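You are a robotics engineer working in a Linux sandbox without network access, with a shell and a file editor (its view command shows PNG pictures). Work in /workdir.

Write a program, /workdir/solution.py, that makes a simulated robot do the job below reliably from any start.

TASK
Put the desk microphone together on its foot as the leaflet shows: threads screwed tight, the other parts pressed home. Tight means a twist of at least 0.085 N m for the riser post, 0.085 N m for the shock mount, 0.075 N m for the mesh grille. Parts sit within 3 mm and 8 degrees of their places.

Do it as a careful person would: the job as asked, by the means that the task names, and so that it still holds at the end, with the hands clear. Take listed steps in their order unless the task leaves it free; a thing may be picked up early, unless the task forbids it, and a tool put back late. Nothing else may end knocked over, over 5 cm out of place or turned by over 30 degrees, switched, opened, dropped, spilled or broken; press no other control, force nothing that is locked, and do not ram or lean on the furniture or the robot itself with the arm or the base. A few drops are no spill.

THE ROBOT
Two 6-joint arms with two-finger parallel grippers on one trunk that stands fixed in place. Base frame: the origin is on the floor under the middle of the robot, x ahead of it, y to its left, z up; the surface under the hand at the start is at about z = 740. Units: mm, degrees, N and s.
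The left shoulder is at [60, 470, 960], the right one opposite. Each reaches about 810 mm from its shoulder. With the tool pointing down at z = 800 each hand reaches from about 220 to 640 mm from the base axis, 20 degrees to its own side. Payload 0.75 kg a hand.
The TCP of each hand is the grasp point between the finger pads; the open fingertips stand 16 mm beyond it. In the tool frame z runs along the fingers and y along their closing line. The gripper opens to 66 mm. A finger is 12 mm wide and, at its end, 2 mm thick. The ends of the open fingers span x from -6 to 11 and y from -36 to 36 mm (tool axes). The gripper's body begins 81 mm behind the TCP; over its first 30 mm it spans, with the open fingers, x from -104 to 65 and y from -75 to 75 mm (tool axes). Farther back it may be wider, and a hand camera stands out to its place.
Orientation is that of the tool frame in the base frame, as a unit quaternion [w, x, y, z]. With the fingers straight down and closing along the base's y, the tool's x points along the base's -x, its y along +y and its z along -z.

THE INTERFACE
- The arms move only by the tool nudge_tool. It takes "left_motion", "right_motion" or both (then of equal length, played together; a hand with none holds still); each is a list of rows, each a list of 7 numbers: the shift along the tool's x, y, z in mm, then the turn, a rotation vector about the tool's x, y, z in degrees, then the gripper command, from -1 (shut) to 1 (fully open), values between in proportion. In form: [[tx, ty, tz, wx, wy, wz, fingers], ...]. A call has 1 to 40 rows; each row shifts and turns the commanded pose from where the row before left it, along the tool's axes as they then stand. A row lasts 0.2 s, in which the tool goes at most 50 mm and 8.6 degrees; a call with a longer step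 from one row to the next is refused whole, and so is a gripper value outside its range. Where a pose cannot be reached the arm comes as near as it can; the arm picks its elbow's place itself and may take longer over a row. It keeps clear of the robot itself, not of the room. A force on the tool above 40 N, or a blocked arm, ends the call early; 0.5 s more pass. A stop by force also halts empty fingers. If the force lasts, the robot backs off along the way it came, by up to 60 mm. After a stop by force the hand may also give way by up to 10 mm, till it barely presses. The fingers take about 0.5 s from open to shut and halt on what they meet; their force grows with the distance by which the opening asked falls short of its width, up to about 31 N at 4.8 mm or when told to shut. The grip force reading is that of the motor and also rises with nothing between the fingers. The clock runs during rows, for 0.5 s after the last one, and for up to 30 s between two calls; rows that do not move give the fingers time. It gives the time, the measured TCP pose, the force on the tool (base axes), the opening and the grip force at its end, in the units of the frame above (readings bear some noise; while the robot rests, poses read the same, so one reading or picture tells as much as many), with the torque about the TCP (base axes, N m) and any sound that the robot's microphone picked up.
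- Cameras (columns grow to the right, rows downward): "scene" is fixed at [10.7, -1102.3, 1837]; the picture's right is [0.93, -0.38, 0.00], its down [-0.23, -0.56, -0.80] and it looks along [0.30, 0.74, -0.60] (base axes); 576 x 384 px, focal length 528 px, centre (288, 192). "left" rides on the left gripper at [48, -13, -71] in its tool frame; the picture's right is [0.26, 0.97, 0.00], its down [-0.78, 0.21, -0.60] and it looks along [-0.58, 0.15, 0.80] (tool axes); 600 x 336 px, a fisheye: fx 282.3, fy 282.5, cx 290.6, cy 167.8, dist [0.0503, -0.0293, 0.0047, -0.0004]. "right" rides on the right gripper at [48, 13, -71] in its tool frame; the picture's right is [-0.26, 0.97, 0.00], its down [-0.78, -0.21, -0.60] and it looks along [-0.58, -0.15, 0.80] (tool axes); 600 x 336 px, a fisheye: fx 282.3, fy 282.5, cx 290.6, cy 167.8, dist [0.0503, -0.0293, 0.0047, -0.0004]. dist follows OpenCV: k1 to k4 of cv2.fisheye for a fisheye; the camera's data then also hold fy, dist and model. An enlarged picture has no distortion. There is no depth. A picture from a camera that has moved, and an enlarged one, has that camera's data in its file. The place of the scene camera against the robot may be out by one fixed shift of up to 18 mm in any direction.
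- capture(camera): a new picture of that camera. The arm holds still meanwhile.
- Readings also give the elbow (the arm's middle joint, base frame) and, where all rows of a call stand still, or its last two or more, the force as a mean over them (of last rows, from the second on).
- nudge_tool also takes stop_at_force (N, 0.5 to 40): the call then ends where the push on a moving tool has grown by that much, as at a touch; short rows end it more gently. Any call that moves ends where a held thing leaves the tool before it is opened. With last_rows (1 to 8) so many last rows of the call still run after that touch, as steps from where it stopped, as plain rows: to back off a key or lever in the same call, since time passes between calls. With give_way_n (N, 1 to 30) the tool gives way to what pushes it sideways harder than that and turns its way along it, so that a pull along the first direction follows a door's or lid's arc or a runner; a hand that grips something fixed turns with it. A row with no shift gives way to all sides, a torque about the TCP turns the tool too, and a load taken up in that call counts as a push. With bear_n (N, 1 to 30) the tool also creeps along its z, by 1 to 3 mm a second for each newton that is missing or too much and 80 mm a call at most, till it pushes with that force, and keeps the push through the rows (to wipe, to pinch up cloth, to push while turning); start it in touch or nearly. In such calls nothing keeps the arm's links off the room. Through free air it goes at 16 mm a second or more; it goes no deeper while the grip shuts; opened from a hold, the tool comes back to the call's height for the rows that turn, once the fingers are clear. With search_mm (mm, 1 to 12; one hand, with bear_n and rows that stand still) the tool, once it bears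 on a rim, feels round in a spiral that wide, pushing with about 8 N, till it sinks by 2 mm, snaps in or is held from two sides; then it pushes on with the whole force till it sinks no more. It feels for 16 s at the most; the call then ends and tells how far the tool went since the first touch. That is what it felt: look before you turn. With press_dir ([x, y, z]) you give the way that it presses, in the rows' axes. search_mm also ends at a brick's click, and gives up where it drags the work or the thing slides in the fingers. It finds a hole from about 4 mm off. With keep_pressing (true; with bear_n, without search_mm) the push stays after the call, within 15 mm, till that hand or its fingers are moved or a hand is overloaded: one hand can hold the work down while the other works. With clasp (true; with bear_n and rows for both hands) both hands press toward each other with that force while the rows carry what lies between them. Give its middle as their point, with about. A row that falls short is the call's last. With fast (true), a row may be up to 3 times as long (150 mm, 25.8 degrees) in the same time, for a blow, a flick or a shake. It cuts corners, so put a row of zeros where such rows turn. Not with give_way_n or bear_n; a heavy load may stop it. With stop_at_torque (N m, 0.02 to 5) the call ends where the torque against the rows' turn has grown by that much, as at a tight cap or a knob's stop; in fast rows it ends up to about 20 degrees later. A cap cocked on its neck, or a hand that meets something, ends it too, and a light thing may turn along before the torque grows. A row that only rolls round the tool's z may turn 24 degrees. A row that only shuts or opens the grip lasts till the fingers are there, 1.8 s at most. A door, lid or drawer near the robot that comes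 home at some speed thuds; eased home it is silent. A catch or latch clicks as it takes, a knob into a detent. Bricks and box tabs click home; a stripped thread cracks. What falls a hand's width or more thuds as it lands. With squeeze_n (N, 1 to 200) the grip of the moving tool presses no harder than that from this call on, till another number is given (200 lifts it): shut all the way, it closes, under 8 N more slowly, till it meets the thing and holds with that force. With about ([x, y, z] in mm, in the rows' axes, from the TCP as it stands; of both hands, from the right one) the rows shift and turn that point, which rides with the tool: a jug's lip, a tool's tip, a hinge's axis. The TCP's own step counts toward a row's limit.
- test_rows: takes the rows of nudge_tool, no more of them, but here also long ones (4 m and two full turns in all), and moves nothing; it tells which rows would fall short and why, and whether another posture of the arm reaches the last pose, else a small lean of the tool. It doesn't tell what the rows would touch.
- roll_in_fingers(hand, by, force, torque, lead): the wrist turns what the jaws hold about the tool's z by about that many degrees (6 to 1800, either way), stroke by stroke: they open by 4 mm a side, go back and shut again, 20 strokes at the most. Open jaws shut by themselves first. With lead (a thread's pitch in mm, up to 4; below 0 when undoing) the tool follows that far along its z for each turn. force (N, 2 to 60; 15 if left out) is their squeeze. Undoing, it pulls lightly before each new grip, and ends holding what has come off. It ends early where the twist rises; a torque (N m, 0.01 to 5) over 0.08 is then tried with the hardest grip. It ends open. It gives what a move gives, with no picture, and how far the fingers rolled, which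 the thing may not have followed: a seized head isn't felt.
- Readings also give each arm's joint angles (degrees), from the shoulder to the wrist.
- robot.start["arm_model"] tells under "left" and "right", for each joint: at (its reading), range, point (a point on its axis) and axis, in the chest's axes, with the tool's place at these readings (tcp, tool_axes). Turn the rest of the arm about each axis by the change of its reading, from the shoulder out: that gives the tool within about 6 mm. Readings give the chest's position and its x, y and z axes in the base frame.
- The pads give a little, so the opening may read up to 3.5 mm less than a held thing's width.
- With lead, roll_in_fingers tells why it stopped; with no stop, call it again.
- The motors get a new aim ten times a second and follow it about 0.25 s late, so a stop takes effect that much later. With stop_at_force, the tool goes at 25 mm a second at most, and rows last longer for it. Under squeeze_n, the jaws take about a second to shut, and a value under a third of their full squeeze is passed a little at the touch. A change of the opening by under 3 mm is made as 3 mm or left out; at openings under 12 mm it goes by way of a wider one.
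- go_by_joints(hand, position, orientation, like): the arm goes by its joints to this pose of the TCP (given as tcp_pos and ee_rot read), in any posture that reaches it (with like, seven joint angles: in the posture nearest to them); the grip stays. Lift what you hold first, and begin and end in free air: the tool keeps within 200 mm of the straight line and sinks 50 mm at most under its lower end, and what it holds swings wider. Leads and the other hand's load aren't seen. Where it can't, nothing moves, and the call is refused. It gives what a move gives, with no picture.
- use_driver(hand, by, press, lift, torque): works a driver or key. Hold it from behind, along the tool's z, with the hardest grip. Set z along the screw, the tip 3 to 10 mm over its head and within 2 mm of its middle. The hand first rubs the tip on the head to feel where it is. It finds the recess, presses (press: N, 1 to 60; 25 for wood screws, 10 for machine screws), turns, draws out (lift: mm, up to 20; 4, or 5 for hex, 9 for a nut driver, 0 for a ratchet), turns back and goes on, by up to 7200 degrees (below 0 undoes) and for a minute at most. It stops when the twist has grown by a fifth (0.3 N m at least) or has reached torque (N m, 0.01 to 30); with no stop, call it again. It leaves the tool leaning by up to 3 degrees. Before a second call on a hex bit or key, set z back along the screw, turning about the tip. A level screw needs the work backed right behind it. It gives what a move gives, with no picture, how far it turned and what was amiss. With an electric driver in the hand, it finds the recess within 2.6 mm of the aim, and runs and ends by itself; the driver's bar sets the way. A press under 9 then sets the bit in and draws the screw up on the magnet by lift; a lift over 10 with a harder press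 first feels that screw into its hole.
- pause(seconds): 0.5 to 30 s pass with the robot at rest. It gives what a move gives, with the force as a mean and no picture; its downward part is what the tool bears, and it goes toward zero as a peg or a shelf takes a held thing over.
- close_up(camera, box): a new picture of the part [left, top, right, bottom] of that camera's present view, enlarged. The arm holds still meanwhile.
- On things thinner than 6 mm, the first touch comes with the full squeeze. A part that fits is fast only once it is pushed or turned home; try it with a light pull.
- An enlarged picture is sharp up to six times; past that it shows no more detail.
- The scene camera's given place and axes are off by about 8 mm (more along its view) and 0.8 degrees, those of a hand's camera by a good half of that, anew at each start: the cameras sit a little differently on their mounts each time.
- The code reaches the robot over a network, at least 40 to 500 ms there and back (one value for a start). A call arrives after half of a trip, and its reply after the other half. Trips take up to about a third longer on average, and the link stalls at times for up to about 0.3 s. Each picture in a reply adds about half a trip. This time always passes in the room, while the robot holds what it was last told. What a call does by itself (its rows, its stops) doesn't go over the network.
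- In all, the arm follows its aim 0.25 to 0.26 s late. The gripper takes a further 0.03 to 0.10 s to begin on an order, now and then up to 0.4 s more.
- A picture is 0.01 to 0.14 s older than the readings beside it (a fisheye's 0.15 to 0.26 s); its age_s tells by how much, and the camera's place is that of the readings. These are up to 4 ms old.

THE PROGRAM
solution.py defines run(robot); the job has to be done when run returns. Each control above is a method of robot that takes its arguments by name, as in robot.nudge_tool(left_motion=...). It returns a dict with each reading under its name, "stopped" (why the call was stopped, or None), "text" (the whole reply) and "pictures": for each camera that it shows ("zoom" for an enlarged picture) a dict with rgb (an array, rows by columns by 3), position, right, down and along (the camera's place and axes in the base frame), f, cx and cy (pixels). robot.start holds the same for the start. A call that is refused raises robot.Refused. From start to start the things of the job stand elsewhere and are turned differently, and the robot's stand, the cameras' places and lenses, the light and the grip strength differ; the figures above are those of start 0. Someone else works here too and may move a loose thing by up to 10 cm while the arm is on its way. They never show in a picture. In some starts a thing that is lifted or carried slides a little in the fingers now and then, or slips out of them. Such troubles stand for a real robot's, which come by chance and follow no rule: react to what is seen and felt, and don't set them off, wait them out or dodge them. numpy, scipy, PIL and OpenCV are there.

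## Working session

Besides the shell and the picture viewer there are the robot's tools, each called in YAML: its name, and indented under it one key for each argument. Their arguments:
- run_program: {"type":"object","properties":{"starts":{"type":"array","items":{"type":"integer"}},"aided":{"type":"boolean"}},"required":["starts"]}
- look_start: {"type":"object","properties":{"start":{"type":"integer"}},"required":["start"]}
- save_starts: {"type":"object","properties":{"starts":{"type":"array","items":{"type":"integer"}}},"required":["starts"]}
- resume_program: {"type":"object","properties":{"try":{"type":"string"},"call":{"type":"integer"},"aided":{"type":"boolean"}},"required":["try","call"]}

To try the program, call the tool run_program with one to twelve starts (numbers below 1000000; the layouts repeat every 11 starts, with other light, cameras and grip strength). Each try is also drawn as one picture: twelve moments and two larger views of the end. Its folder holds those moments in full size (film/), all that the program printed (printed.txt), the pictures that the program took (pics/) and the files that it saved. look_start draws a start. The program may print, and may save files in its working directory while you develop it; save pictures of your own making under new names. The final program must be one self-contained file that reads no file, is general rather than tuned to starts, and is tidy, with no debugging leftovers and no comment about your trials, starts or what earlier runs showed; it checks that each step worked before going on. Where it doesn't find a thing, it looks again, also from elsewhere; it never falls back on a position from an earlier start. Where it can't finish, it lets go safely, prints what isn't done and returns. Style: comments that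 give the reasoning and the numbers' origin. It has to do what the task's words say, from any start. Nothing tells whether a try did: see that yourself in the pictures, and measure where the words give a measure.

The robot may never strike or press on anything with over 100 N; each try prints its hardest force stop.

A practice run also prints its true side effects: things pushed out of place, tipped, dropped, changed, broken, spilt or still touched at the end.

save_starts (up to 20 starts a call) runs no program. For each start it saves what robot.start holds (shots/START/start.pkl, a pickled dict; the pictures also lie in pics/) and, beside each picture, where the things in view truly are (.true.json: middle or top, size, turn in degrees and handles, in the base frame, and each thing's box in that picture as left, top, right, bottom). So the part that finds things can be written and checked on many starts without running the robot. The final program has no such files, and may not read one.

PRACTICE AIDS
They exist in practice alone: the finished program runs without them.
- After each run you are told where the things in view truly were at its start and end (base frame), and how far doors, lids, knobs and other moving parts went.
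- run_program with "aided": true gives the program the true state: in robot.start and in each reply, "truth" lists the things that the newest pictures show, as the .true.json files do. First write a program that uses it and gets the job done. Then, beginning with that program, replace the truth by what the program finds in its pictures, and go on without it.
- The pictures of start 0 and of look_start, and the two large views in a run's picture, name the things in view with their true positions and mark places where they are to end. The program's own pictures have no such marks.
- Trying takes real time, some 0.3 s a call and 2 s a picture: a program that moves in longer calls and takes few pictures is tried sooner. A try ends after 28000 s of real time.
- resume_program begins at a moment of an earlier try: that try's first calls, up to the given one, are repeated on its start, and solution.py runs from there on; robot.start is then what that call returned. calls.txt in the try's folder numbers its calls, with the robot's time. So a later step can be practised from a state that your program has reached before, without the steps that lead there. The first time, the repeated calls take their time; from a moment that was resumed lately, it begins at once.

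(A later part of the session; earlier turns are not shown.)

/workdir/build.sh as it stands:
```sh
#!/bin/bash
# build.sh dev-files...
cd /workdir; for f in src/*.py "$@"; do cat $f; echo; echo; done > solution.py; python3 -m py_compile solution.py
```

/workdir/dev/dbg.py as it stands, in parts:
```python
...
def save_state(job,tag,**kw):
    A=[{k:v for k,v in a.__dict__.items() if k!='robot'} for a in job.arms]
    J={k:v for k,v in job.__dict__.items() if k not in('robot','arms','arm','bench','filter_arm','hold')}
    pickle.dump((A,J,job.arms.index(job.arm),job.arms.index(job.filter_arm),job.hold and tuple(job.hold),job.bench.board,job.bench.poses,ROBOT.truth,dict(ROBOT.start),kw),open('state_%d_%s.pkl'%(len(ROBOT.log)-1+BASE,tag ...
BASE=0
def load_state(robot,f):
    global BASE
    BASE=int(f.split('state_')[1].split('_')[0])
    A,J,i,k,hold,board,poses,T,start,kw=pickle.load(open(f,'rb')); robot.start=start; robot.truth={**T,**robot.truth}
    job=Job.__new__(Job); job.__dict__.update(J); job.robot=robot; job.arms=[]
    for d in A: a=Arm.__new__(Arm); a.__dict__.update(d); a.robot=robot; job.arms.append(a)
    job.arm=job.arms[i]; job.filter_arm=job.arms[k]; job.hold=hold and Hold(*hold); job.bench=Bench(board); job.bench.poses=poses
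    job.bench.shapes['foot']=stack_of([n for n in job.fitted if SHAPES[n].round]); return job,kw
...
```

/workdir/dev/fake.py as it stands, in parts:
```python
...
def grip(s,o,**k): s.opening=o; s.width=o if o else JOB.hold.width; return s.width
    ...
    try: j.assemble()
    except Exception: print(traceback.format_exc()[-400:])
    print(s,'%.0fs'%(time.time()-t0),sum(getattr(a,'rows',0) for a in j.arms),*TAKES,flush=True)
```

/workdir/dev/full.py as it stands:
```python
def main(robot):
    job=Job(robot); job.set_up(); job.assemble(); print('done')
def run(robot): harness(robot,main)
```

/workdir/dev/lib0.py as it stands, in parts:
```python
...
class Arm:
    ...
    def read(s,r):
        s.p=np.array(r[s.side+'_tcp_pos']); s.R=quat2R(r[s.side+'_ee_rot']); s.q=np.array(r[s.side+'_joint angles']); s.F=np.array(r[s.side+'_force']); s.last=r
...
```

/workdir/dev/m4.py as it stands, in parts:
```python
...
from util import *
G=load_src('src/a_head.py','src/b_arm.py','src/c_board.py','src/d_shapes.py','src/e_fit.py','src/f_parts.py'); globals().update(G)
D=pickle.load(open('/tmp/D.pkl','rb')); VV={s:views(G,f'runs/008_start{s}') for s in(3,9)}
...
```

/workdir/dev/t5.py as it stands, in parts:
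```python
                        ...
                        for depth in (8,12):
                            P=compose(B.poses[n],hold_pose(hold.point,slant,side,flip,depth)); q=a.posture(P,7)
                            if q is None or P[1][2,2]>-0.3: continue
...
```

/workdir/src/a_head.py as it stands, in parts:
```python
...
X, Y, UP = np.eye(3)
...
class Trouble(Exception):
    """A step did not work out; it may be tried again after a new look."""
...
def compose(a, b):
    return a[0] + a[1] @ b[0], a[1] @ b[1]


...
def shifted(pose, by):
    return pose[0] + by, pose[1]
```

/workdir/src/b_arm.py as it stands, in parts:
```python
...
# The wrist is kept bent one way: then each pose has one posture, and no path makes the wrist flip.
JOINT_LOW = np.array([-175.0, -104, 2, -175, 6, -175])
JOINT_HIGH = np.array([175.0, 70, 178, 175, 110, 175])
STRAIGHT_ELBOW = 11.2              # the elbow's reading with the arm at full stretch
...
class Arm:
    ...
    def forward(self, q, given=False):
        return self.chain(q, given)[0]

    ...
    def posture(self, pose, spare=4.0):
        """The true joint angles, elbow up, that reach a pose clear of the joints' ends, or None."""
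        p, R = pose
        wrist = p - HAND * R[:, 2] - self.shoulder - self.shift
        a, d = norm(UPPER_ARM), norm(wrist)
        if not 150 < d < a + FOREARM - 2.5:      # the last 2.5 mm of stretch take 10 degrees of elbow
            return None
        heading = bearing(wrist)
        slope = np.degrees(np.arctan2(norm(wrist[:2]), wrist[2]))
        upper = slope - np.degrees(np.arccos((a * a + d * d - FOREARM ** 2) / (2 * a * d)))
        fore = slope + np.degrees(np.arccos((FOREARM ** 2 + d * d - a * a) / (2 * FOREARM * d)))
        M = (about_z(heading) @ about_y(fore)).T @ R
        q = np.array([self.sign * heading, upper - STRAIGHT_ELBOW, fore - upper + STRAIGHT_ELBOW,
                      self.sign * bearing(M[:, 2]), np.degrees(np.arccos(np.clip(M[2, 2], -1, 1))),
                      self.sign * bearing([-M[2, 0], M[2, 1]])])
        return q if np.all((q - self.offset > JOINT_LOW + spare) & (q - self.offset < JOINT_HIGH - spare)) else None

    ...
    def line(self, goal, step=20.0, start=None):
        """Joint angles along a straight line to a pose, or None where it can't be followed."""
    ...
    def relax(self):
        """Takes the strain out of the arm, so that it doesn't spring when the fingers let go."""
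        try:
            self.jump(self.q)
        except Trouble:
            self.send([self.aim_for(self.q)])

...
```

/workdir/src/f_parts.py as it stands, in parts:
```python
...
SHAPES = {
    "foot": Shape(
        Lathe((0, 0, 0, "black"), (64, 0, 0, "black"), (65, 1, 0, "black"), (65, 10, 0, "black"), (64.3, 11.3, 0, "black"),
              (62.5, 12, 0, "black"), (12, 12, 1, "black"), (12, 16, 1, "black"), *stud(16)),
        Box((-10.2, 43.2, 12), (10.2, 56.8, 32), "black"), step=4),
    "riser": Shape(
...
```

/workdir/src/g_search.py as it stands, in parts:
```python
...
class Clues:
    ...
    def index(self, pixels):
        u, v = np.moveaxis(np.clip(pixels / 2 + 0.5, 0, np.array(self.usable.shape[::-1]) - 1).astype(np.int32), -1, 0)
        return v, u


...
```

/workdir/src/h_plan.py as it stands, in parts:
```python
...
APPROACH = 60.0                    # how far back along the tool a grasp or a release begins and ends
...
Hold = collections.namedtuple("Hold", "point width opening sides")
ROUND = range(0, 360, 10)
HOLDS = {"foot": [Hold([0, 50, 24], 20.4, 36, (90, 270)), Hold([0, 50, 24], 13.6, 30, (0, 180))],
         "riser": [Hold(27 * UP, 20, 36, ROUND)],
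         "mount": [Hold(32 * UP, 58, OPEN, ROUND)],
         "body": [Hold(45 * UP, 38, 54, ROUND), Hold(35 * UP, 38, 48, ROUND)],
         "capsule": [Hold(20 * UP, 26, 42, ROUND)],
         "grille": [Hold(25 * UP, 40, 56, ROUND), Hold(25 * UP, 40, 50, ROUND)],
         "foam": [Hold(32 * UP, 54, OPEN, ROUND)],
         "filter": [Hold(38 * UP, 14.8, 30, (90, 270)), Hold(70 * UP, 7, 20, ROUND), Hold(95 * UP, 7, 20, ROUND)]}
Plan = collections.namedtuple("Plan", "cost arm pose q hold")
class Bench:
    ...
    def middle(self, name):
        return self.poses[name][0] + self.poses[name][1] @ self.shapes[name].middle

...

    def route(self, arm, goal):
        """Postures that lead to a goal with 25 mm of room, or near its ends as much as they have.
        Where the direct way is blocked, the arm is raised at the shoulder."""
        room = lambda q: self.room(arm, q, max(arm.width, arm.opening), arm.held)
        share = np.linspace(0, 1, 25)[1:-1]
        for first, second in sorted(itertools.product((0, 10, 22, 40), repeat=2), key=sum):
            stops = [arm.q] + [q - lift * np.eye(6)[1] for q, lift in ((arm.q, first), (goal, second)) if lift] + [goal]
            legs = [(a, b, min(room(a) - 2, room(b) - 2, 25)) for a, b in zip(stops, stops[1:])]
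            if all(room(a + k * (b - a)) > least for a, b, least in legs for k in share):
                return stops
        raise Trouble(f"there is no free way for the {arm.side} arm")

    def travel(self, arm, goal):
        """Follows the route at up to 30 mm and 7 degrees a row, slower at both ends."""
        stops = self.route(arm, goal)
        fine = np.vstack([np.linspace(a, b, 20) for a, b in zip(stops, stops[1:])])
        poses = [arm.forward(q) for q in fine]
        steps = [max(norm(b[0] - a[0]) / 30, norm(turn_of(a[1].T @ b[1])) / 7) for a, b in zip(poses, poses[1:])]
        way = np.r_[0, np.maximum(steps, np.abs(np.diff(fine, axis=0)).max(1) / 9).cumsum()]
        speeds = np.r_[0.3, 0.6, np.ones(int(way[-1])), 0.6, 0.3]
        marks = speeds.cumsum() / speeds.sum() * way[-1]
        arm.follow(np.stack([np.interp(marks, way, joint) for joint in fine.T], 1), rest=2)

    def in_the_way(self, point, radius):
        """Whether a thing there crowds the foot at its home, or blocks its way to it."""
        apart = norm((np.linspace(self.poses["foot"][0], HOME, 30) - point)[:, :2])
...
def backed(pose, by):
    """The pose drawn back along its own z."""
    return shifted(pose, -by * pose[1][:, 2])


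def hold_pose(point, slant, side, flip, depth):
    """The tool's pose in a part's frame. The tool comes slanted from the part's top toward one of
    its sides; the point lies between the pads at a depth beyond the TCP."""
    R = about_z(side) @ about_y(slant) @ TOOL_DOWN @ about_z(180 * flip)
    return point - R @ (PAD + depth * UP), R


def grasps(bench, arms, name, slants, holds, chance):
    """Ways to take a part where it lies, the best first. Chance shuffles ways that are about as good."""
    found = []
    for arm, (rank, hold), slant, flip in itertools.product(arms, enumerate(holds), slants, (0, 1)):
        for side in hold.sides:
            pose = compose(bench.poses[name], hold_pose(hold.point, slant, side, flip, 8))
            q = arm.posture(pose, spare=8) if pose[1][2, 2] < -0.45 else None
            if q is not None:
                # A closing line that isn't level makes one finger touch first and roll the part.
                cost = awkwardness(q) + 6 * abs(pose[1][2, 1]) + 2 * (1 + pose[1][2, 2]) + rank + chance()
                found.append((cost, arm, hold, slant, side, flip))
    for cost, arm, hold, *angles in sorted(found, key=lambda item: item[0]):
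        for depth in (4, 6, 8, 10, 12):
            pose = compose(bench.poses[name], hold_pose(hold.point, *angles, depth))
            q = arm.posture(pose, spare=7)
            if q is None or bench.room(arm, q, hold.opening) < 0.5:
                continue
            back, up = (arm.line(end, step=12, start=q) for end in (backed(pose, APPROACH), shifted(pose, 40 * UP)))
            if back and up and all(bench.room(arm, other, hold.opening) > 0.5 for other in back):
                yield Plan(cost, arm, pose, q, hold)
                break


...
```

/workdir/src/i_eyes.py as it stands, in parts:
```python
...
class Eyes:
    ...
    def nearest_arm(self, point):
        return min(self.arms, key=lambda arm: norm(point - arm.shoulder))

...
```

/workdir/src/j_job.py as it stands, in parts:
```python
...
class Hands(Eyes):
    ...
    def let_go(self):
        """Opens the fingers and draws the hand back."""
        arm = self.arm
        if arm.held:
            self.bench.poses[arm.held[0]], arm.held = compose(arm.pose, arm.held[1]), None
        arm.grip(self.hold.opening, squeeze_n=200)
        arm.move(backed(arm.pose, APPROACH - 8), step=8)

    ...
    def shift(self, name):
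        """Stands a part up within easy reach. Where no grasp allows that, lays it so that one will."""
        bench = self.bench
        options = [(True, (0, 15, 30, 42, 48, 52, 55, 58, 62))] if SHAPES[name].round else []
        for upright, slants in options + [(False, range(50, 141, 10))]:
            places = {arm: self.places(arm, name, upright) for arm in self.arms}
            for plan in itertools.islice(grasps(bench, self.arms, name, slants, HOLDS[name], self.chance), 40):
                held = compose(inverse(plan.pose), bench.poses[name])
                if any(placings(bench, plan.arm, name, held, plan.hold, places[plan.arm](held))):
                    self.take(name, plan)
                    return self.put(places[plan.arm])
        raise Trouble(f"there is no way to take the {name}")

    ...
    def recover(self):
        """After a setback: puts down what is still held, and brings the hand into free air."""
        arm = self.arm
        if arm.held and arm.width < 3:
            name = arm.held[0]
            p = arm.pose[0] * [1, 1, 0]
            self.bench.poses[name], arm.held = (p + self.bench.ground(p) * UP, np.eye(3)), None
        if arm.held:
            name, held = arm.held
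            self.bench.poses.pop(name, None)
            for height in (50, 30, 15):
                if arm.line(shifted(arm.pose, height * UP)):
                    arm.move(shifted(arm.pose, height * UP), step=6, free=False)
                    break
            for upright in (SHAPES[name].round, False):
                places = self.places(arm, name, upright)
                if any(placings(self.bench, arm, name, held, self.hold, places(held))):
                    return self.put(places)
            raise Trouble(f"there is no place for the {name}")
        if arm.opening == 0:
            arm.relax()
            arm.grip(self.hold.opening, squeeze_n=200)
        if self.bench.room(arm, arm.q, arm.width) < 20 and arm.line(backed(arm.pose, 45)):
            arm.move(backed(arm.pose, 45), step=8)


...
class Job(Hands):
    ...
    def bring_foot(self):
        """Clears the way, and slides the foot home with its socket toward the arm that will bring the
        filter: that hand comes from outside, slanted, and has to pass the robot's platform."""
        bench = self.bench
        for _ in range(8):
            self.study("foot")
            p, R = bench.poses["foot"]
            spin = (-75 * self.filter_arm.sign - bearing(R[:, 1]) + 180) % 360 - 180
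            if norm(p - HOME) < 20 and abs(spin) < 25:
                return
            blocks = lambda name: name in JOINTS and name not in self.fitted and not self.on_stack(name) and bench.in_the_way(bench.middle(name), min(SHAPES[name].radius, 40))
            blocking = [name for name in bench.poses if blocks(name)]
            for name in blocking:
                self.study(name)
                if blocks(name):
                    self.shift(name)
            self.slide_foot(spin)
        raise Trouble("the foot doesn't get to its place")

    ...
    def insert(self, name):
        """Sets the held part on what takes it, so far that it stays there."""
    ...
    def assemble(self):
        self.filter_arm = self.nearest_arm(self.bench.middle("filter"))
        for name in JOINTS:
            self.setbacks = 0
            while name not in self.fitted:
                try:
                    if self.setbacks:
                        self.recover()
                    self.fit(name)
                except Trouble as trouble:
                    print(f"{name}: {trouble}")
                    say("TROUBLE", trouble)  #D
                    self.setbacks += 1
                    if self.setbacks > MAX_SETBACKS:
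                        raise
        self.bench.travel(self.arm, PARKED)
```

```bash
cd /workdir; cat > dev/ed.py <<'E'
def sub(f,a,b):
    f='/workdir/'+f; s=open(f).read(); assert s.count(a)==1,(f,a,s.count(a)); open(f,'w').write(s.replace(a,b))
def between(f,a,b,new):
    f='/workdir/'+f; s=open(f).read(); i=s.index(a); j=s.index(b,i) if b else len(s); open(f,'w').write(s[:i]+new+s[j:])
E
python3 - <<'E'
import sys; sys.path.insert(0,'dev')
from ed import *
f='src/b_arm.py'
sub(f,"JOINT_LOW = np.array([-175.0, -104, 2, -175, 6, -175])","JOINT_LOW = np.array([-175.0, -104, 2, -175, 4, -175])")
sub(f,"JOINT_HIGH = np.array([175.0, 70, 178, 175, 110, 175])","JOINT_HIGH = np.array([175.0, 70, 178, 175, 120, 175])")
sub(f,'''        return q if np.all(''','''        spare = spare * np.array([1, 0.15, 1, 1, 0.6, 1])      # the far parts need all of the shoulder's range
        return q if np.all(''')
f='src/h_plan.py'
sub(f,'''"body": [Hold(45 * UP, 38, 54, ROUND), Hold(35 * UP, 38, 48, ROUND)],''','''"body": [Hold(45 * UP, 38, 54, ROUND)] + [Hold(h * UP, 38, 48, ROUND) for h in (35, 50, 20)],''')
sub(f,'''Hold(70 * UP, 7, 20, ROUND), Hold(95 * UP, 7, 20, ROUND)]}''','''Hold(75 * UP, 7, 20, ROUND), Hold(102 * UP, 7, 20, ROUND)]}''')
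sub(f,'''"filter": [Hold(38 * UP, 14.8, 30, (90, 270)), Hold(75 * UP, 7, 20, ROUND), Hold(102 * UP, 7, 20, ROUND)]}''','''"filter": [Hold(38 * UP, 14.8, 30, (90, 270))] + [Hold(h * UP, 7, 20, ROUND) for h in (100, 75)]}''')
E
sed -i 's/q=a.posture(P,7)/q=a.posture(P,8)/' dev/t5.py; python3 dev/t5.py
```

```text
13 body [667.94 127.02 766.38] [ 0.01 -1.    0.  ] [(np.float64(717.0), -32), (np.float64(828.0), 43)]
   room 0.2 fg 0.4 fc 4.8 left h20 slant 110 flip 0 depth 12 skew -30 tilt 36 [ 30.  66.  41.   5.  37. 112.] True
   room 0.2 fg 0.4 fc 4.8 left h20 slant 110 flip 1 depth 12 skew 30 tilt 36 [ 30.  67.  40.   5.  38. -67.] True
   room -0.4 fg -0.2 fc 4.8 left h35 slant 120 flip 0 depth 12 skew -30 tilt 41 [28. 67. 42. 25. 34. 94.] True
   room -0.4 fg -0.2 fc 4.8 left h35 slant 120 flip 1 depth 12 skew 30 tilt 41 [ 28.  67.  41.  24.  34. -85.] True
   room -0.4 fg -0.2 fc 4.8 left h20 slant 120 flip 0 depth 12 skew -30 tilt 41 [26. 65. 47. 28. 32. 90.] True
15 body [650.09 138.81 766.82] [ 0.56 -0.83 -0.  ] [(np.float64(709.0), -31), (np.float64(841.0), 44)]
   room 7.8 fg 8.9 fc 7.8 left h45 slant 140 flip 1 depth 8 skew 0 tilt 50 [ 24.  68.  44.  49.  32. -66.] True
   room 7.8 fg 11.5 fc 7.8 left h45 slant 140 flip 1 depth 12 skew 0 tilt 50 [ 24.  67.  46.  50.  32. -67.] True
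   room 6.7 fg 6.8 fc 7.8 left h45 slant 130 flip 0 depth 12 skew -10 tilt 41 [ 28.  66.  44.  20.  32. 135.] True
   room 6.7 fg 6.8 fc 7.8 left h45 slant 130 flip 1 depth 12 skew 10 tilt 41 [ 28.  67.  41.  19.  34. -44.] True
   room 6.4 fg 6.6 fc 7.8 left h45 slant 140 flip 1 depth 12 skew 10 tilt 51 [ 26.  64.  53.  49.  22. -74.] True
17 body [657.8  -18.23 767.05] [-0.55  0.83  0.  ] [(np.float64(738.0), -38), (np.float64(752.0), 40)]
   room 7.8 fg 12.0 fc 7.8 left h45 slant 40 flip 0 depth 12 skew 0 tilt 50 [ 33.  68.  43.  41.  27. -53.] True
   room 7.0 fg 7.1 fc 7.8 left h45 slant 40 flip 0 depth 12 skew 10 tilt 51 [ 36.  66.  48.  32.  19. -52.] True
   room 4.8 fg 5.1 fc 4.8 left h50 slant 40 flip 0 depth 8 skew 10 tilt 51 [ 35.  66.  49.  34.  18. -54.] True
   room 4.8 fg 7.6 fc 4.8 left h50 slant 40 flip 0 depth 12 skew 10 tilt 51 [ 35.  65.  51.  35.  17. -55.] True
   room 4.8 fg 9.5 fc 4.8 left h50 slant 40 flip 0 depth 8 skew 0 tilt 50 [ 33.  68.  44.  42.  27. -54.] True
18 body [641.47 134.31 766.36] [ 1.   -0.02  0.  ] [(np.float64(703.0), -29), (np.float64(863.0), 44)]
   room 7.8 fg 8.7 fc 8.0 left h45 slant 140 flip 1 depth 8 skew 0 tilt 50 [ 35.  68.  45. -51.  33.  70.] True
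   room 7.8 fg 11.2 fc 8.0 left h45 slant 140 flip 1 depth 12 skew 0 tilt 50 [ 36.  67.  47. -52.  33.  71.] True
   room 6.4 fg 6.6 fc 7.8 left h45 slant 130 flip 0 depth 12 skew 10 tilt 41 [  32.   65.   46.  -24.   32. -129.] True
   room 6.4 fg 6.6 fc 7.8 left h45 slant 130 flip 1 depth 12 skew -10 tilt 41 [ 32.  66.  44. -23.  33.  49.] True
   room 6.2 fg 6.3 fc 7.8 left h45 slant 140 flip 1 depth 12 skew -10 tilt 51 [ 34.  63.  54. -54.  23.  80.] True
11 filter [645.51  53.48 764.27] [ 0. -1.  0.] [(np.float64(799.0), -43), (np.float64(707.0), 34)]
   room 4.4 fg 4.5 fc 5.7 right h100 slant 70 flip 0 depth 12 skew -40 tilt 44 [ 38.  67.  44. -13.  27. -50.] True
   room 4.1 fg 4.3 fc 6.2 right h100 slant 80 flip 1 depth 12 skew 50 tilt 50 [ 42.  68.  46. -50.  29. 164.] True
   room 4.0 fg 4.5 fc 4.1 right h100 slant 70 flip 1 depth 12 skew 40 tilt 44 [ 37.  66.  45. -12.  26. 129.] True
   room 3.6 fg 3.7 fc 5.3 right h100 slant 70 flip 0 depth 12 skew -50 tilt 53 [ 39.  64.  54. -48.  15. -18.] True
   room 3.5 fg 3.6 fc 6.2 right h75 slant 70 flip 1 depth 12 skew 50 tilt 53 [ 41.  68.  46. -41.  19. 155.] True
12 filter [647.43  46.4  763.5 ] [-0.02 -1.    0.  ] [(np.float64(803.0), -43), (np.float64(703.0), 34)]
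   room 3.3 fg 3.5 fc 4.1 right h100 slant 70 flip 1 depth 12 skew 40 tilt 44 [ 37.  65.  48. -16.  24. 133.] True
   room 3.3 fg 3.5 fc 5.7 right h100 slant 70 flip 0 depth 12 skew -40 tilt 44 [ 38.  66.  46. -16.  25. -47.] True
   room 3.1 fg 3.3 fc 6.2 right h100 slant 80 flip 1 depth 12 skew 50 tilt 51 [ 42.  67.  47. -53.  29. 168.] True
   room 3.1 fg 3.3 fc 6.2 right h100 slant 80 flip 0 depth 12 skew -50 tilt 51 [ 43.  68.  45. -52.  30. -14.] True
   room 2.8 fg 2.9 fc 6.2 right h75 slant 60 flip 1 depth 12 skew 40 tilt 49 [ 36.  68.  45.  10.  19. 107.] True
16 filter [638.41  49.6  764.58] [-0. -1.  0.] [(np.float64(796.0), -43), (np.float64(699.0), 34)]
   room 4.6 fg 4.7 fc 5.7 right h100 slant 70 flip 0 depth 12 skew -39 tilt 43 [ 38.  64.  48. -13.  25. -49.] True
   room 4.4 fg 4.5 fc 6.2 right h100 slant 80 flip 0 depth 12 skew -49 tilt 50 [ 43.  66.  48. -50.  30. -15.] True
   room 4.0 fg 4.7 fc 4.1 right h100 slant 70 flip 1 depth 12 skew 39 tilt 43 [ 37.  64.  50. -13.  24. 130.] True
   room 4.0 fg 4.2 fc 6.2 right h75 slant 60 flip 1 depth 12 skew 39 tilt 48 [ 36.  66.  47.  14.  19. 104.] True
   room 4.0 fg 4.2 fc 6.2 right h75 slant 60 flip 0 depth 12 skew -39 tilt 48 [ 37.  67.  46.  12.  20. -74.] True
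20 filter [638.23 -47.89 765.5 ] [-0. -1. -0.] [(np.float64(866.0), -48), (np.float64(649.0), 27)]
   room 6.2 fg 7.8 fc 6.2 right h100 slant 70 flip 0 depth 12 skew -20 tilt 28 [ 26.  60.  51.  14.  43. -75.] True
   room 6.2 fg 7.8 fc 6.2 right h100 slant 70 flip 1 depth 12 skew 20 tilt 28 [ 26.  59.  52.  14.  43. 104.] True
   room 6.2 fg 8.6 fc 6.2 right h100 slant 80 flip 0 depth 12 skew -20 tilt 22 [ 30.  63.  43.  -1.  52. -61.] True
   room 6.2 fg 8.6 fc 6.2 right h100 slant 80 flip 1 depth 12 skew 20 tilt 22 [ 29.  62.  44.  -1.  51. 118.] True
   room 6.2 fg 7.1 fc 6.2 right h100 slant 80 flip 0 depth 12 skew -30 tilt 31 [ 31.  57.  59. -11.  34. -54.] True
```

```bash
cd /workdir; python3 - <<'E'
import sys; sys.path.insert(0,'dev')
from ed import *
f='src/h_plan.py'
between(f,'    def route(','    def travel(','''    def route(self, arm, goal):
        """Postures that lead to a goal with 25 mm of room (failing that, 12), or near its ends as much
        as they have. Where the direct way is blocked, the arm is raised, or first drawn back as well."""
        room = functools.cache(lambda q: self.room(arm, np.array(q), max(arm.width, arm.opening), arm.held))

        @functools.cache
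        def free(a, b, wanted):
            least = min(room(a) - 2, room(b) - 2, wanted)
            return least > min(room(tuple(arm.q)), room(tuple(goal)), wanted) - 4 and all(
                room(tuple(q)) > least for q in np.linspace(a, b, 25)[1:-1])

        def ways_out(q):
            drawn = arm.posture(backed(arm.forward(q), 70))
            for first in [[q]] + ([] if drawn is None else [[q, drawn]]):
                for lift in (0, 10, 22, 40):
                    yield lift + 30 * len(first), first + [first[-1] - lift * np.eye(6)[1]] * (lift > 0)

        ways = sorted(itertools.product(ways_out(arm.q), ways_out(goal)), key=lambda way: way[0][0] + way[1][0])
        for wanted, ((_, out), (_, back)) in itertools.product((25, 12), ways):
            stops = [tuple(q) for q in out + back[::-1]]
            if all(free(a, b, wanted) for a, b in zip(stops, stops[1:])):
                return stops
        raise Trouble(f"there is no free way for the {arm.side} arm")

''')
sub(f,'''    for cost, arm, hold, *angles in sorted(found, key=lambda item: item[0]):
        for depth in (4, 6, 8, 10, 12):
            pose = compose(bench.poses[name], hold_pose(hold.point, *angles, depth))
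            q = arm.posture(pose, spare=7)
            if q is None or bench.room(arm, q, hold.opening) < 0.5:
                continue
            back, up = (arm.line(end, step=12, start=q) for end in (backed(pose, APPROACH), shifted(pose, 40 * UP)))
            if back and up and all(bench.room(arm, other, hold.opening) > 0.5 for other in back):
''','''    # Where nothing else will do, a fingertip may just brush the table.
    for least, (cost, arm, hold, *angles) in itertools.product((0.5, -1.5), sorted(found, key=lambda item: item[0])):
        for depth in (4, 6, 8, 10, 12):
            pose = compose(bench.poses[name], hold_pose(hold.point, *angles, depth))
            q = arm.posture(pose, spare=8)
            if q is None or bench.room(arm, q, hold.opening) < least:
                continue
            back, up = (arm.line(end, step=12, start=q) for end in (backed(pose, APPROACH), shifted(pose, 40 * UP)))
            if back and up and all(bench.room(arm, other, hold.opening) > least for other in back):
''')
sub(f,"pose = compose(bench.poses[name], hold_pose(hold.point, slant, side, flip, 8))\n            q = arm.posture(pose, spare=8) if","pose = compose(bench.poses[name], hold_pose(hold.point, slant, side, flip, 12))\n            q = arm.posture(pose, spare=8) if")
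f='src/j_job.py'
sub(f,'''        for upright, slants in options + [(False, range(50, 141, 10))]:
            places = {arm: self.places(arm, name, upright) for arm in self.arms}
            for plan in itertools.islice(grasps(bench, self.arms, name, slants, HOLDS[name], self.chance), 40):''','''        arms = self.arms if SHAPES[name].round else [self.nearest_arm(bench.middle(name))]
        for upright, slants in options + [(False, range(40, 141, 10))]:
            places = {arm: self.places(arm, name, upright) for arm in arms}
            for plan in itertools.islice(grasps(bench, arms, name, slants, HOLDS[name], self.chance), 40):''')
sub(f,"spin = (-75 * self.filter_arm.sign - bearing","spin = (-75 * self.nearest_arm(bench.middle(\"filter\")).sign - bearing")
sub(f,'''        self.filter_arm = self.nearest_arm(self.bench.middle("filter"))\n''','')
sub(f,'''        if arm.opening == 0:
            arm.relax()
            arm.grip(self.hold.opening, squeeze_n=200)
''','''        if arm.opening == 0:
            arm.grip(self.hold.opening, squeeze_n=200)
''')
sub(f,'''        arm = self.arm
        if arm.held and arm.width < 3:''','''        arm = self.arm
        arm.relax()
        if arm.held and arm.width < 3:''')
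sub('dev/dbg.py',"job.arms.index(job.filter_arm)","0")
sub('dev/dbg.py'," job.filter_arm=job.arms[k];","")
E
sed -i 's/except Exception: print(traceback.format_exc()\[-400:\])/except Exception: print(" | ".join(l.split(" in ")[-1] for l in traceback.format_exc().split("\\n") if "File" in l or "Error" in l))/' dev/fake.py; python3 dev/fake.py 11 12 13 14 15 16 17 18 19 20 21
```

```text
11 11s 1892 footL1 riseR1 riseR0 mounL3 bodyL0 bodyL0 bodyL0 capsL0 grilR0 grilR1 grilR0 foamR0 filtR6 filtR0
12 7s 1947 grilR0 footL1 riseL1 riseL0 riseL0 mounL0 bodyL1 bodyL0 capsR0 capsR0 grilR0 foamR0 filtR5 filtR0
body: there is no free way for the left arm
13 13s 2158 riseR0 footL0 riseR0 riseR0 mounL0 bodyL5 bodyL2 bodyL0 capsL0 capsL0 grilR3 grilR0 foamR0 filtR5 filtR0
14 11s 1996 grilR1 footL1 riseL0 riseL0 riseL0 mounL0 bodyL1 bodyL0 bodyL0 capsL0 grilR0 foamR0 foamR0 filtR4 filtR0
15 11s 1898 footR1 riseL1 riseL0 mounL0 bodyL1 bodyL0 bodyL0 capsL1 capsL0 grilR0 grilR0 foamR0 filtR3 filtR1
16 9s 1860 footL1 riseL4 riseL0 mounL0 bodyL0 bodyL0 bodyL0 capsL0 grilR0 grilR0 grilR0 foamR0 filtR5 filtR0
17 7s 1782 footR1 riseR2 riseR0 mounL0 bodyL3 bodyL0 capsR0 grilR0 grilR0 foamR0 filtR3 filtR0
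capsule: there is no free way for the left arm
18 8s 2009 footL0 riseL2 riseL0 mounL0 bodyL1 bodyL0 bodyL0 capsL0 capsL0 grilR1 grilR0 foamR0 foamR0 filtR5 filtR0
19 9s 1719 capsL0 footL0 riseL0 riseL0 mounL0 bodyL0 bodyL0 bodyL0 capsL0 grilR0 grilR0 foamR0 filtR5 filtR0
20 8s 1823 riseR1 footR1 riseR0 mounL0 bodyL1 bodyL0 capsL0 grilR1 grilR0 foamR0 filtR3 filtR1
21 10s 1837 footR0 riseL1 riseL0 mounL0 bodyL0 bodyL0 bodyL0 capsR1 capsR0 grilR1 grilR0 foamR0 filtR3 filtR0
```

```bash
cd /workdir; ./build.sh dev/log.py dev/dbg.py dev/full.py
```

```text
(no output)
```

run_program:
  starts: [11,14,20,21]
  aided: true

```text
start 11: the program ran to its end; ended at 2018 s after 804 calls; force stops 1, the hardest at 40 N; side effects: guest foam is still touched; guest foam does not stay where it was left; picture: runs/023_start11/film.png
truly, at the start (base frame, mm): stand foot middle [525.0, 70.0, 764.0], turned -90.0 degrees; riser post middle [427.0, -121.0, 755.0], turned -179.0 degrees; shock mount middle [455.0, 341.0, 761.0], turned 71.0 degrees; microphone body middle [642.0, 237.0, 767.0], turned -129.0 degrees; microphone capsule middle [456.0, 190.0, 763.0], turned -116.0 degrees; mesh grille middle [477.0, -60.0, 768.0], turned -115.0 degrees; foam windscreen middle [473.0, -178.0, 778.0], turned 180.0 degrees; pop filter middle [643.0, -48.0, 765.0], turned 0.0 degrees; beige project board middle [565.0, 70.0, 750.0], turned -90.0 degrees
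truly, at the end (base frame, mm): stand foot middle [300.0, -1.0, 756.0], turned 13.0 degrees; riser post middle [300.0, -1.0, 784.0], turned -35.0 degrees; shock mount middle [300.0, -1.0, 817.0], turned 108.0 degrees; microphone body middle [300.0, -1.0, 849.0], turned 14.0 degrees; microphone capsule middle [300.0, -2.0, 891.0], turned -124.0 degrees; mesh grille middle [300.0, -1.0, 903.0], turned 153.0 degrees; foam windscreen middle [437.0, -302.0, 804.0], turned -169.0 degrees; pop filter middle [643.0, -48.0, 765.0], turned 0.0 degrees; beige project board middle [565.0, 70.0, 750.0], turned -90.0 degrees
capsule: the capsule is not home
capsule: the fingers shut to 0.0 mm on the foot
grille: the grille can't be brought to lie well
grille: the fingers shut to 0.0 mm on the foot
grille: the fingers shut to 0.0 mm on the foot
grille: the right arm was stopped: stopped in row 6 (right hand): the force on the tool passed its limit at 40 N (the readings are from after the stop); the commanded pose is now the measured one
foam: the fingers shut to 35.5 mm on the foam
foam: the foam doesn't lie in the fingers as it should
foam: the foam doesn't lie in the fingers as it should
foam: the foam doesn't lie in the fingers as it should
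foam: the foam doesn't lie in the fingers as it should
foam: the foam doesn't lie in the fingers as it should
foam: the foam doesn't lie in the fingers as it should
.py", line 1544, in bring_over
    self.look_in_hand(self.hold.point)
    ~~~~~~~~~~~~~~~~~^^^^^^^^^^^^^^^^^
  File "solution.py", line 1479, in look_in_hand
    raise Trouble(f"the {name} doesn't lie in the fingers as it should")
<run_path>.Trouble: the foam doesn't lie in the fingers as it should

start 14: the program ran to its end; ended at 1251 s after 516 calls; force stops 0; side effects: none; picture: runs/023_start14/film.png
truly, at the start (base frame, mm): stand foot middle [426.0, 118.0, 764.0], turned -172.0 degrees; riser post middle [512.0, 345.0, 758.0], turned -1.0 degrees; shock mount middle [397.0, 320.0, 767.0], turned 151.0 degrees; microphone body middle [619.0, 302.0, 767.0], turned 151.0 degrees; microphone capsule middle [503.0, 244.0, 763.0], turned 85.0 degrees; mesh grille middle [334.0, 19.0, 760.0], turned -156.0 degrees; foam windscreen middle [505.0, -43.0, 778.0], turned 19.0 degrees; pop filter middle [591.0, 7.0, 765.0], turned -1.0 degrees; beige project board middle [515.0, 126.0, 750.0], turned -91.0 degrees; microphone leaflet middle [792.0, 208.0, 873.0], turned -85.0 degrees
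truly, at the end (base frame, mm): stand foot middle [301.0, 0.0, 756.0], turned 0.0 degrees; riser post middle [301.0, 0.0, 784.0], turned 49.0 degrees; shock mount middle [301.0, 0.0, 817.0], turned -58.0 degrees; microphone body middle [617.0, 299.0, 767.0], turned -126.0 degrees; microphone capsule middle [503.0, 244.0, 763.0], turned 85.0 degrees; mesh grille middle [354.0, -166.0, 766.0], turned 86.0 degrees; foam windscreen middle [505.0, -43.0, 778.0], turned 19.0 degrees; pop filter middle [591.0, 6.0, 765.0], turned -1.0 degrees; beige project board middle [515.0, 126.0, 750.0], turned -91.0 degrees
riser: the left arm was stopped: stopped in row 8 (left hand): the held thing left the tool; the commanded pose is now the measured one
riser: there is no way to take the riser
riser: the riser is not home
mount: the mount is not home
mount: the fingers shut to 0.0 mm on the foot
mount: the fingers shut to 0.0 mm on the foot
mount: there is no way to slide the foot
mount: the mount is not where it was
mount: the mount is not where it was
mount: the mount is not where it was
me, [self.look(name, planned, min(SHAPES[name].radius + 15, 55))])
    ~~~~~~~~~~~~^^^^^^^^^^^^^^^^^^^^^^^^^^^^^^^^^^^^^^^^^^^^^^^^^^^^^^^^^^^^^^^^^^^^^
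  File "solution.py", line 1460, in confirm
    raise Trouble(f"the {name} is not where it was")
<run_path>.Trouble: the mount is not where it was

start 20: the program ran to its end; ended at 789 s after 346 calls; force stops 0; side effects: none; picture: runs/023_start20/film.png
truly, at the start (base frame, mm): stand foot middle [493.0, -50.0, 764.0], turned 180.0 degrees; riser post middle [481.0, 56.0, 758.0], turned -172.0 degrees; shock mount middle [564.0, 189.0, 767.0], turned -93.0 degrees; microphone body middle [680.0, 183.0, 767.0], turned 101.0 degrees; microphone capsule middle [482.0, 233.0, 755.0], turned -156.0 degrees; mesh grille middle [490.0, -182.0, 768.0], turned 83.0 degrees; foam windscreen middle [491.0, -292.0, 776.0], turned 162.0 degrees; pop filter middle [643.0, -148.0, 765.0], turned 0.0 degrees; beige project board middle [565.0, -30.0, 750.0], turned -90.0 degrees
truly, at the end (base frame, mm): stand foot middle [304.0, -4.0, 756.0], turned 14.0 degrees; riser post middle [275.0, 13.0, 764.0], turned -108.0 degrees; shock mount middle [564.0, 189.0, 767.0], turned -93.0 degrees; microphone body middle [680.0, 184.0, 767.0], turned 101.0 degrees; microphone capsule middle [482.0, 233.0, 755.0], turned -156.0 degrees; mesh grille middle [489.0, -182.0, 768.0], turned 83.0 degrees; foam windscreen middle [491.0, -292.0, 776.0], turned 162.0 degrees; pop filter middle [643.0, -148.0, 765.0], turned 0.0 degrees; beige project board middle [565.0, -30.0, 750.0], turned -90.0 degrees; teal t-shirt middle [580.0, 720.0, 742.0], its own corners (two of the hem, then the upper outer ends) [[213.0, 969.0, 742.0], [213.0, 471.0, 742.0], [763.0, 358.0, 741.0], [762.0, 1082.0, 741.0]], the middle of its top edge [893.0, 720.0, 742.0],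 100% lying open
riser: the fingers shut to 0.0 mm on the foot
riser: the fingers shut to 0.0 mm on the foot
riser: the riser is not where it was
riser: the riser is not to be found
riser: the riser is not to be found
riser: the riser is not to be found
riser: the fingers shut to 0.0 mm on the foot
ide_foot
    held = self.close_on("foot", plan)
  File "solution.py", line 1507, in close_on
    self.shut(name)
    ~~~~~~~~~^^^^^^
  File "solution.py", line 1517, in shut
    raise Trouble(f"the fingers shut to {width} mm on the {name}")
<run_path>.Trouble: the fingers shut to 0.0 mm on the foot

start 21: the program ran to its end; ended at 1998 s after 811 calls; force stops 1, the hardest at 40 N; side effects: none; picture: runs/023_start21/film.png
truly, at the start (base frame, mm): stand foot middle [529.0, -27.0, 764.0], turned -91.0 degrees; riser post middle [489.0, 131.0, 758.0], turned 111.0 degrees; shock mount middle [510.0, 216.0, 767.0], turned -111.0 degrees; microphone body middle [592.0, 183.0, 767.0], turned -78.0 degrees; microphone capsule middle [426.0, -140.0, 753.0], turned 90.0 degrees; mesh grille middle [522.0, -170.0, 768.0], turned -92.0 degrees; foam windscreen middle [487.0, -254.0, 778.0], turned -111.0 degrees; pop filter middle [645.0, -147.0, 765.0], turned -1.0 degrees; beige project board middle [569.0, -28.0, 750.0], turned -91.0 degrees
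truly, at the end (base frame, mm): stand foot middle [384.0, -47.0, 760.0], turned -3.0 degrees; riser post middle [382.0, -47.0, 788.0], turned -6.0 degrees; shock mount middle [380.0, -47.0, 821.0], turned -159.0 degrees; microphone body middle [378.0, -47.0, 853.0], turned -158.0 degrees; microphone capsule middle [374.0, -47.0, 896.0], turned 104.0 degrees; mesh grille middle [374.0, -47.0, 906.0], turned -66.0 degrees; foam windscreen middle [486.0, -253.0, 778.0], turned -111.0 degrees; pop filter middle [645.0, -147.0, 765.0], turned -1.0 degrees; beige project board middle [569.0, -28.0, 750.0], turned -91.0 degrees
riser: the fingers shut to 0.0 mm on the foot
riser: the fingers shut to 0.0 mm on the foot
riser: the left arm was stopped: stopped in row 16 (left hand): the held thing left the tool; the commanded pose is now the measured one
riser: the fingers shut to 0.0 mm on the foot
mount: the mount is not where it was
body: the left arm was stopped: stopped in row 9 (left hand): the held thing left the tool; the commanded pose is now the measured one
grille: the right arm was stopped: stopped in row 1 (right hand): the force on the tool passed its limit at 40 N (the readings are from after the stop); the commanded pose is now the measured one
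foam: the fingers shut to 35.0 mm on the foam
foam: there is no way to slide the foot
foam: the fingers shut to 0.0 mm on the foot
foam: the fingers shut to 0.0 mm on the foot
foam: the fingers shut to 0.0 mm on the foot
foam: the fingers shut to 0.0 mm on the foot
foam: the fingers shut to 0.0 mm on the foot
ide_foot
    held = self.close_on("foot", plan)
  File "solution.py", line 1507, in close_on
    self.shut(name)
    ~~~~~~~~~^^^^^^
  File "solution.py", line 1517, in shut
    raise Trouble(f"the fingers shut to {width} mm on the {name}")
<run_path>.Trouble: the fingers shut to 0.0 mm on the foot
```

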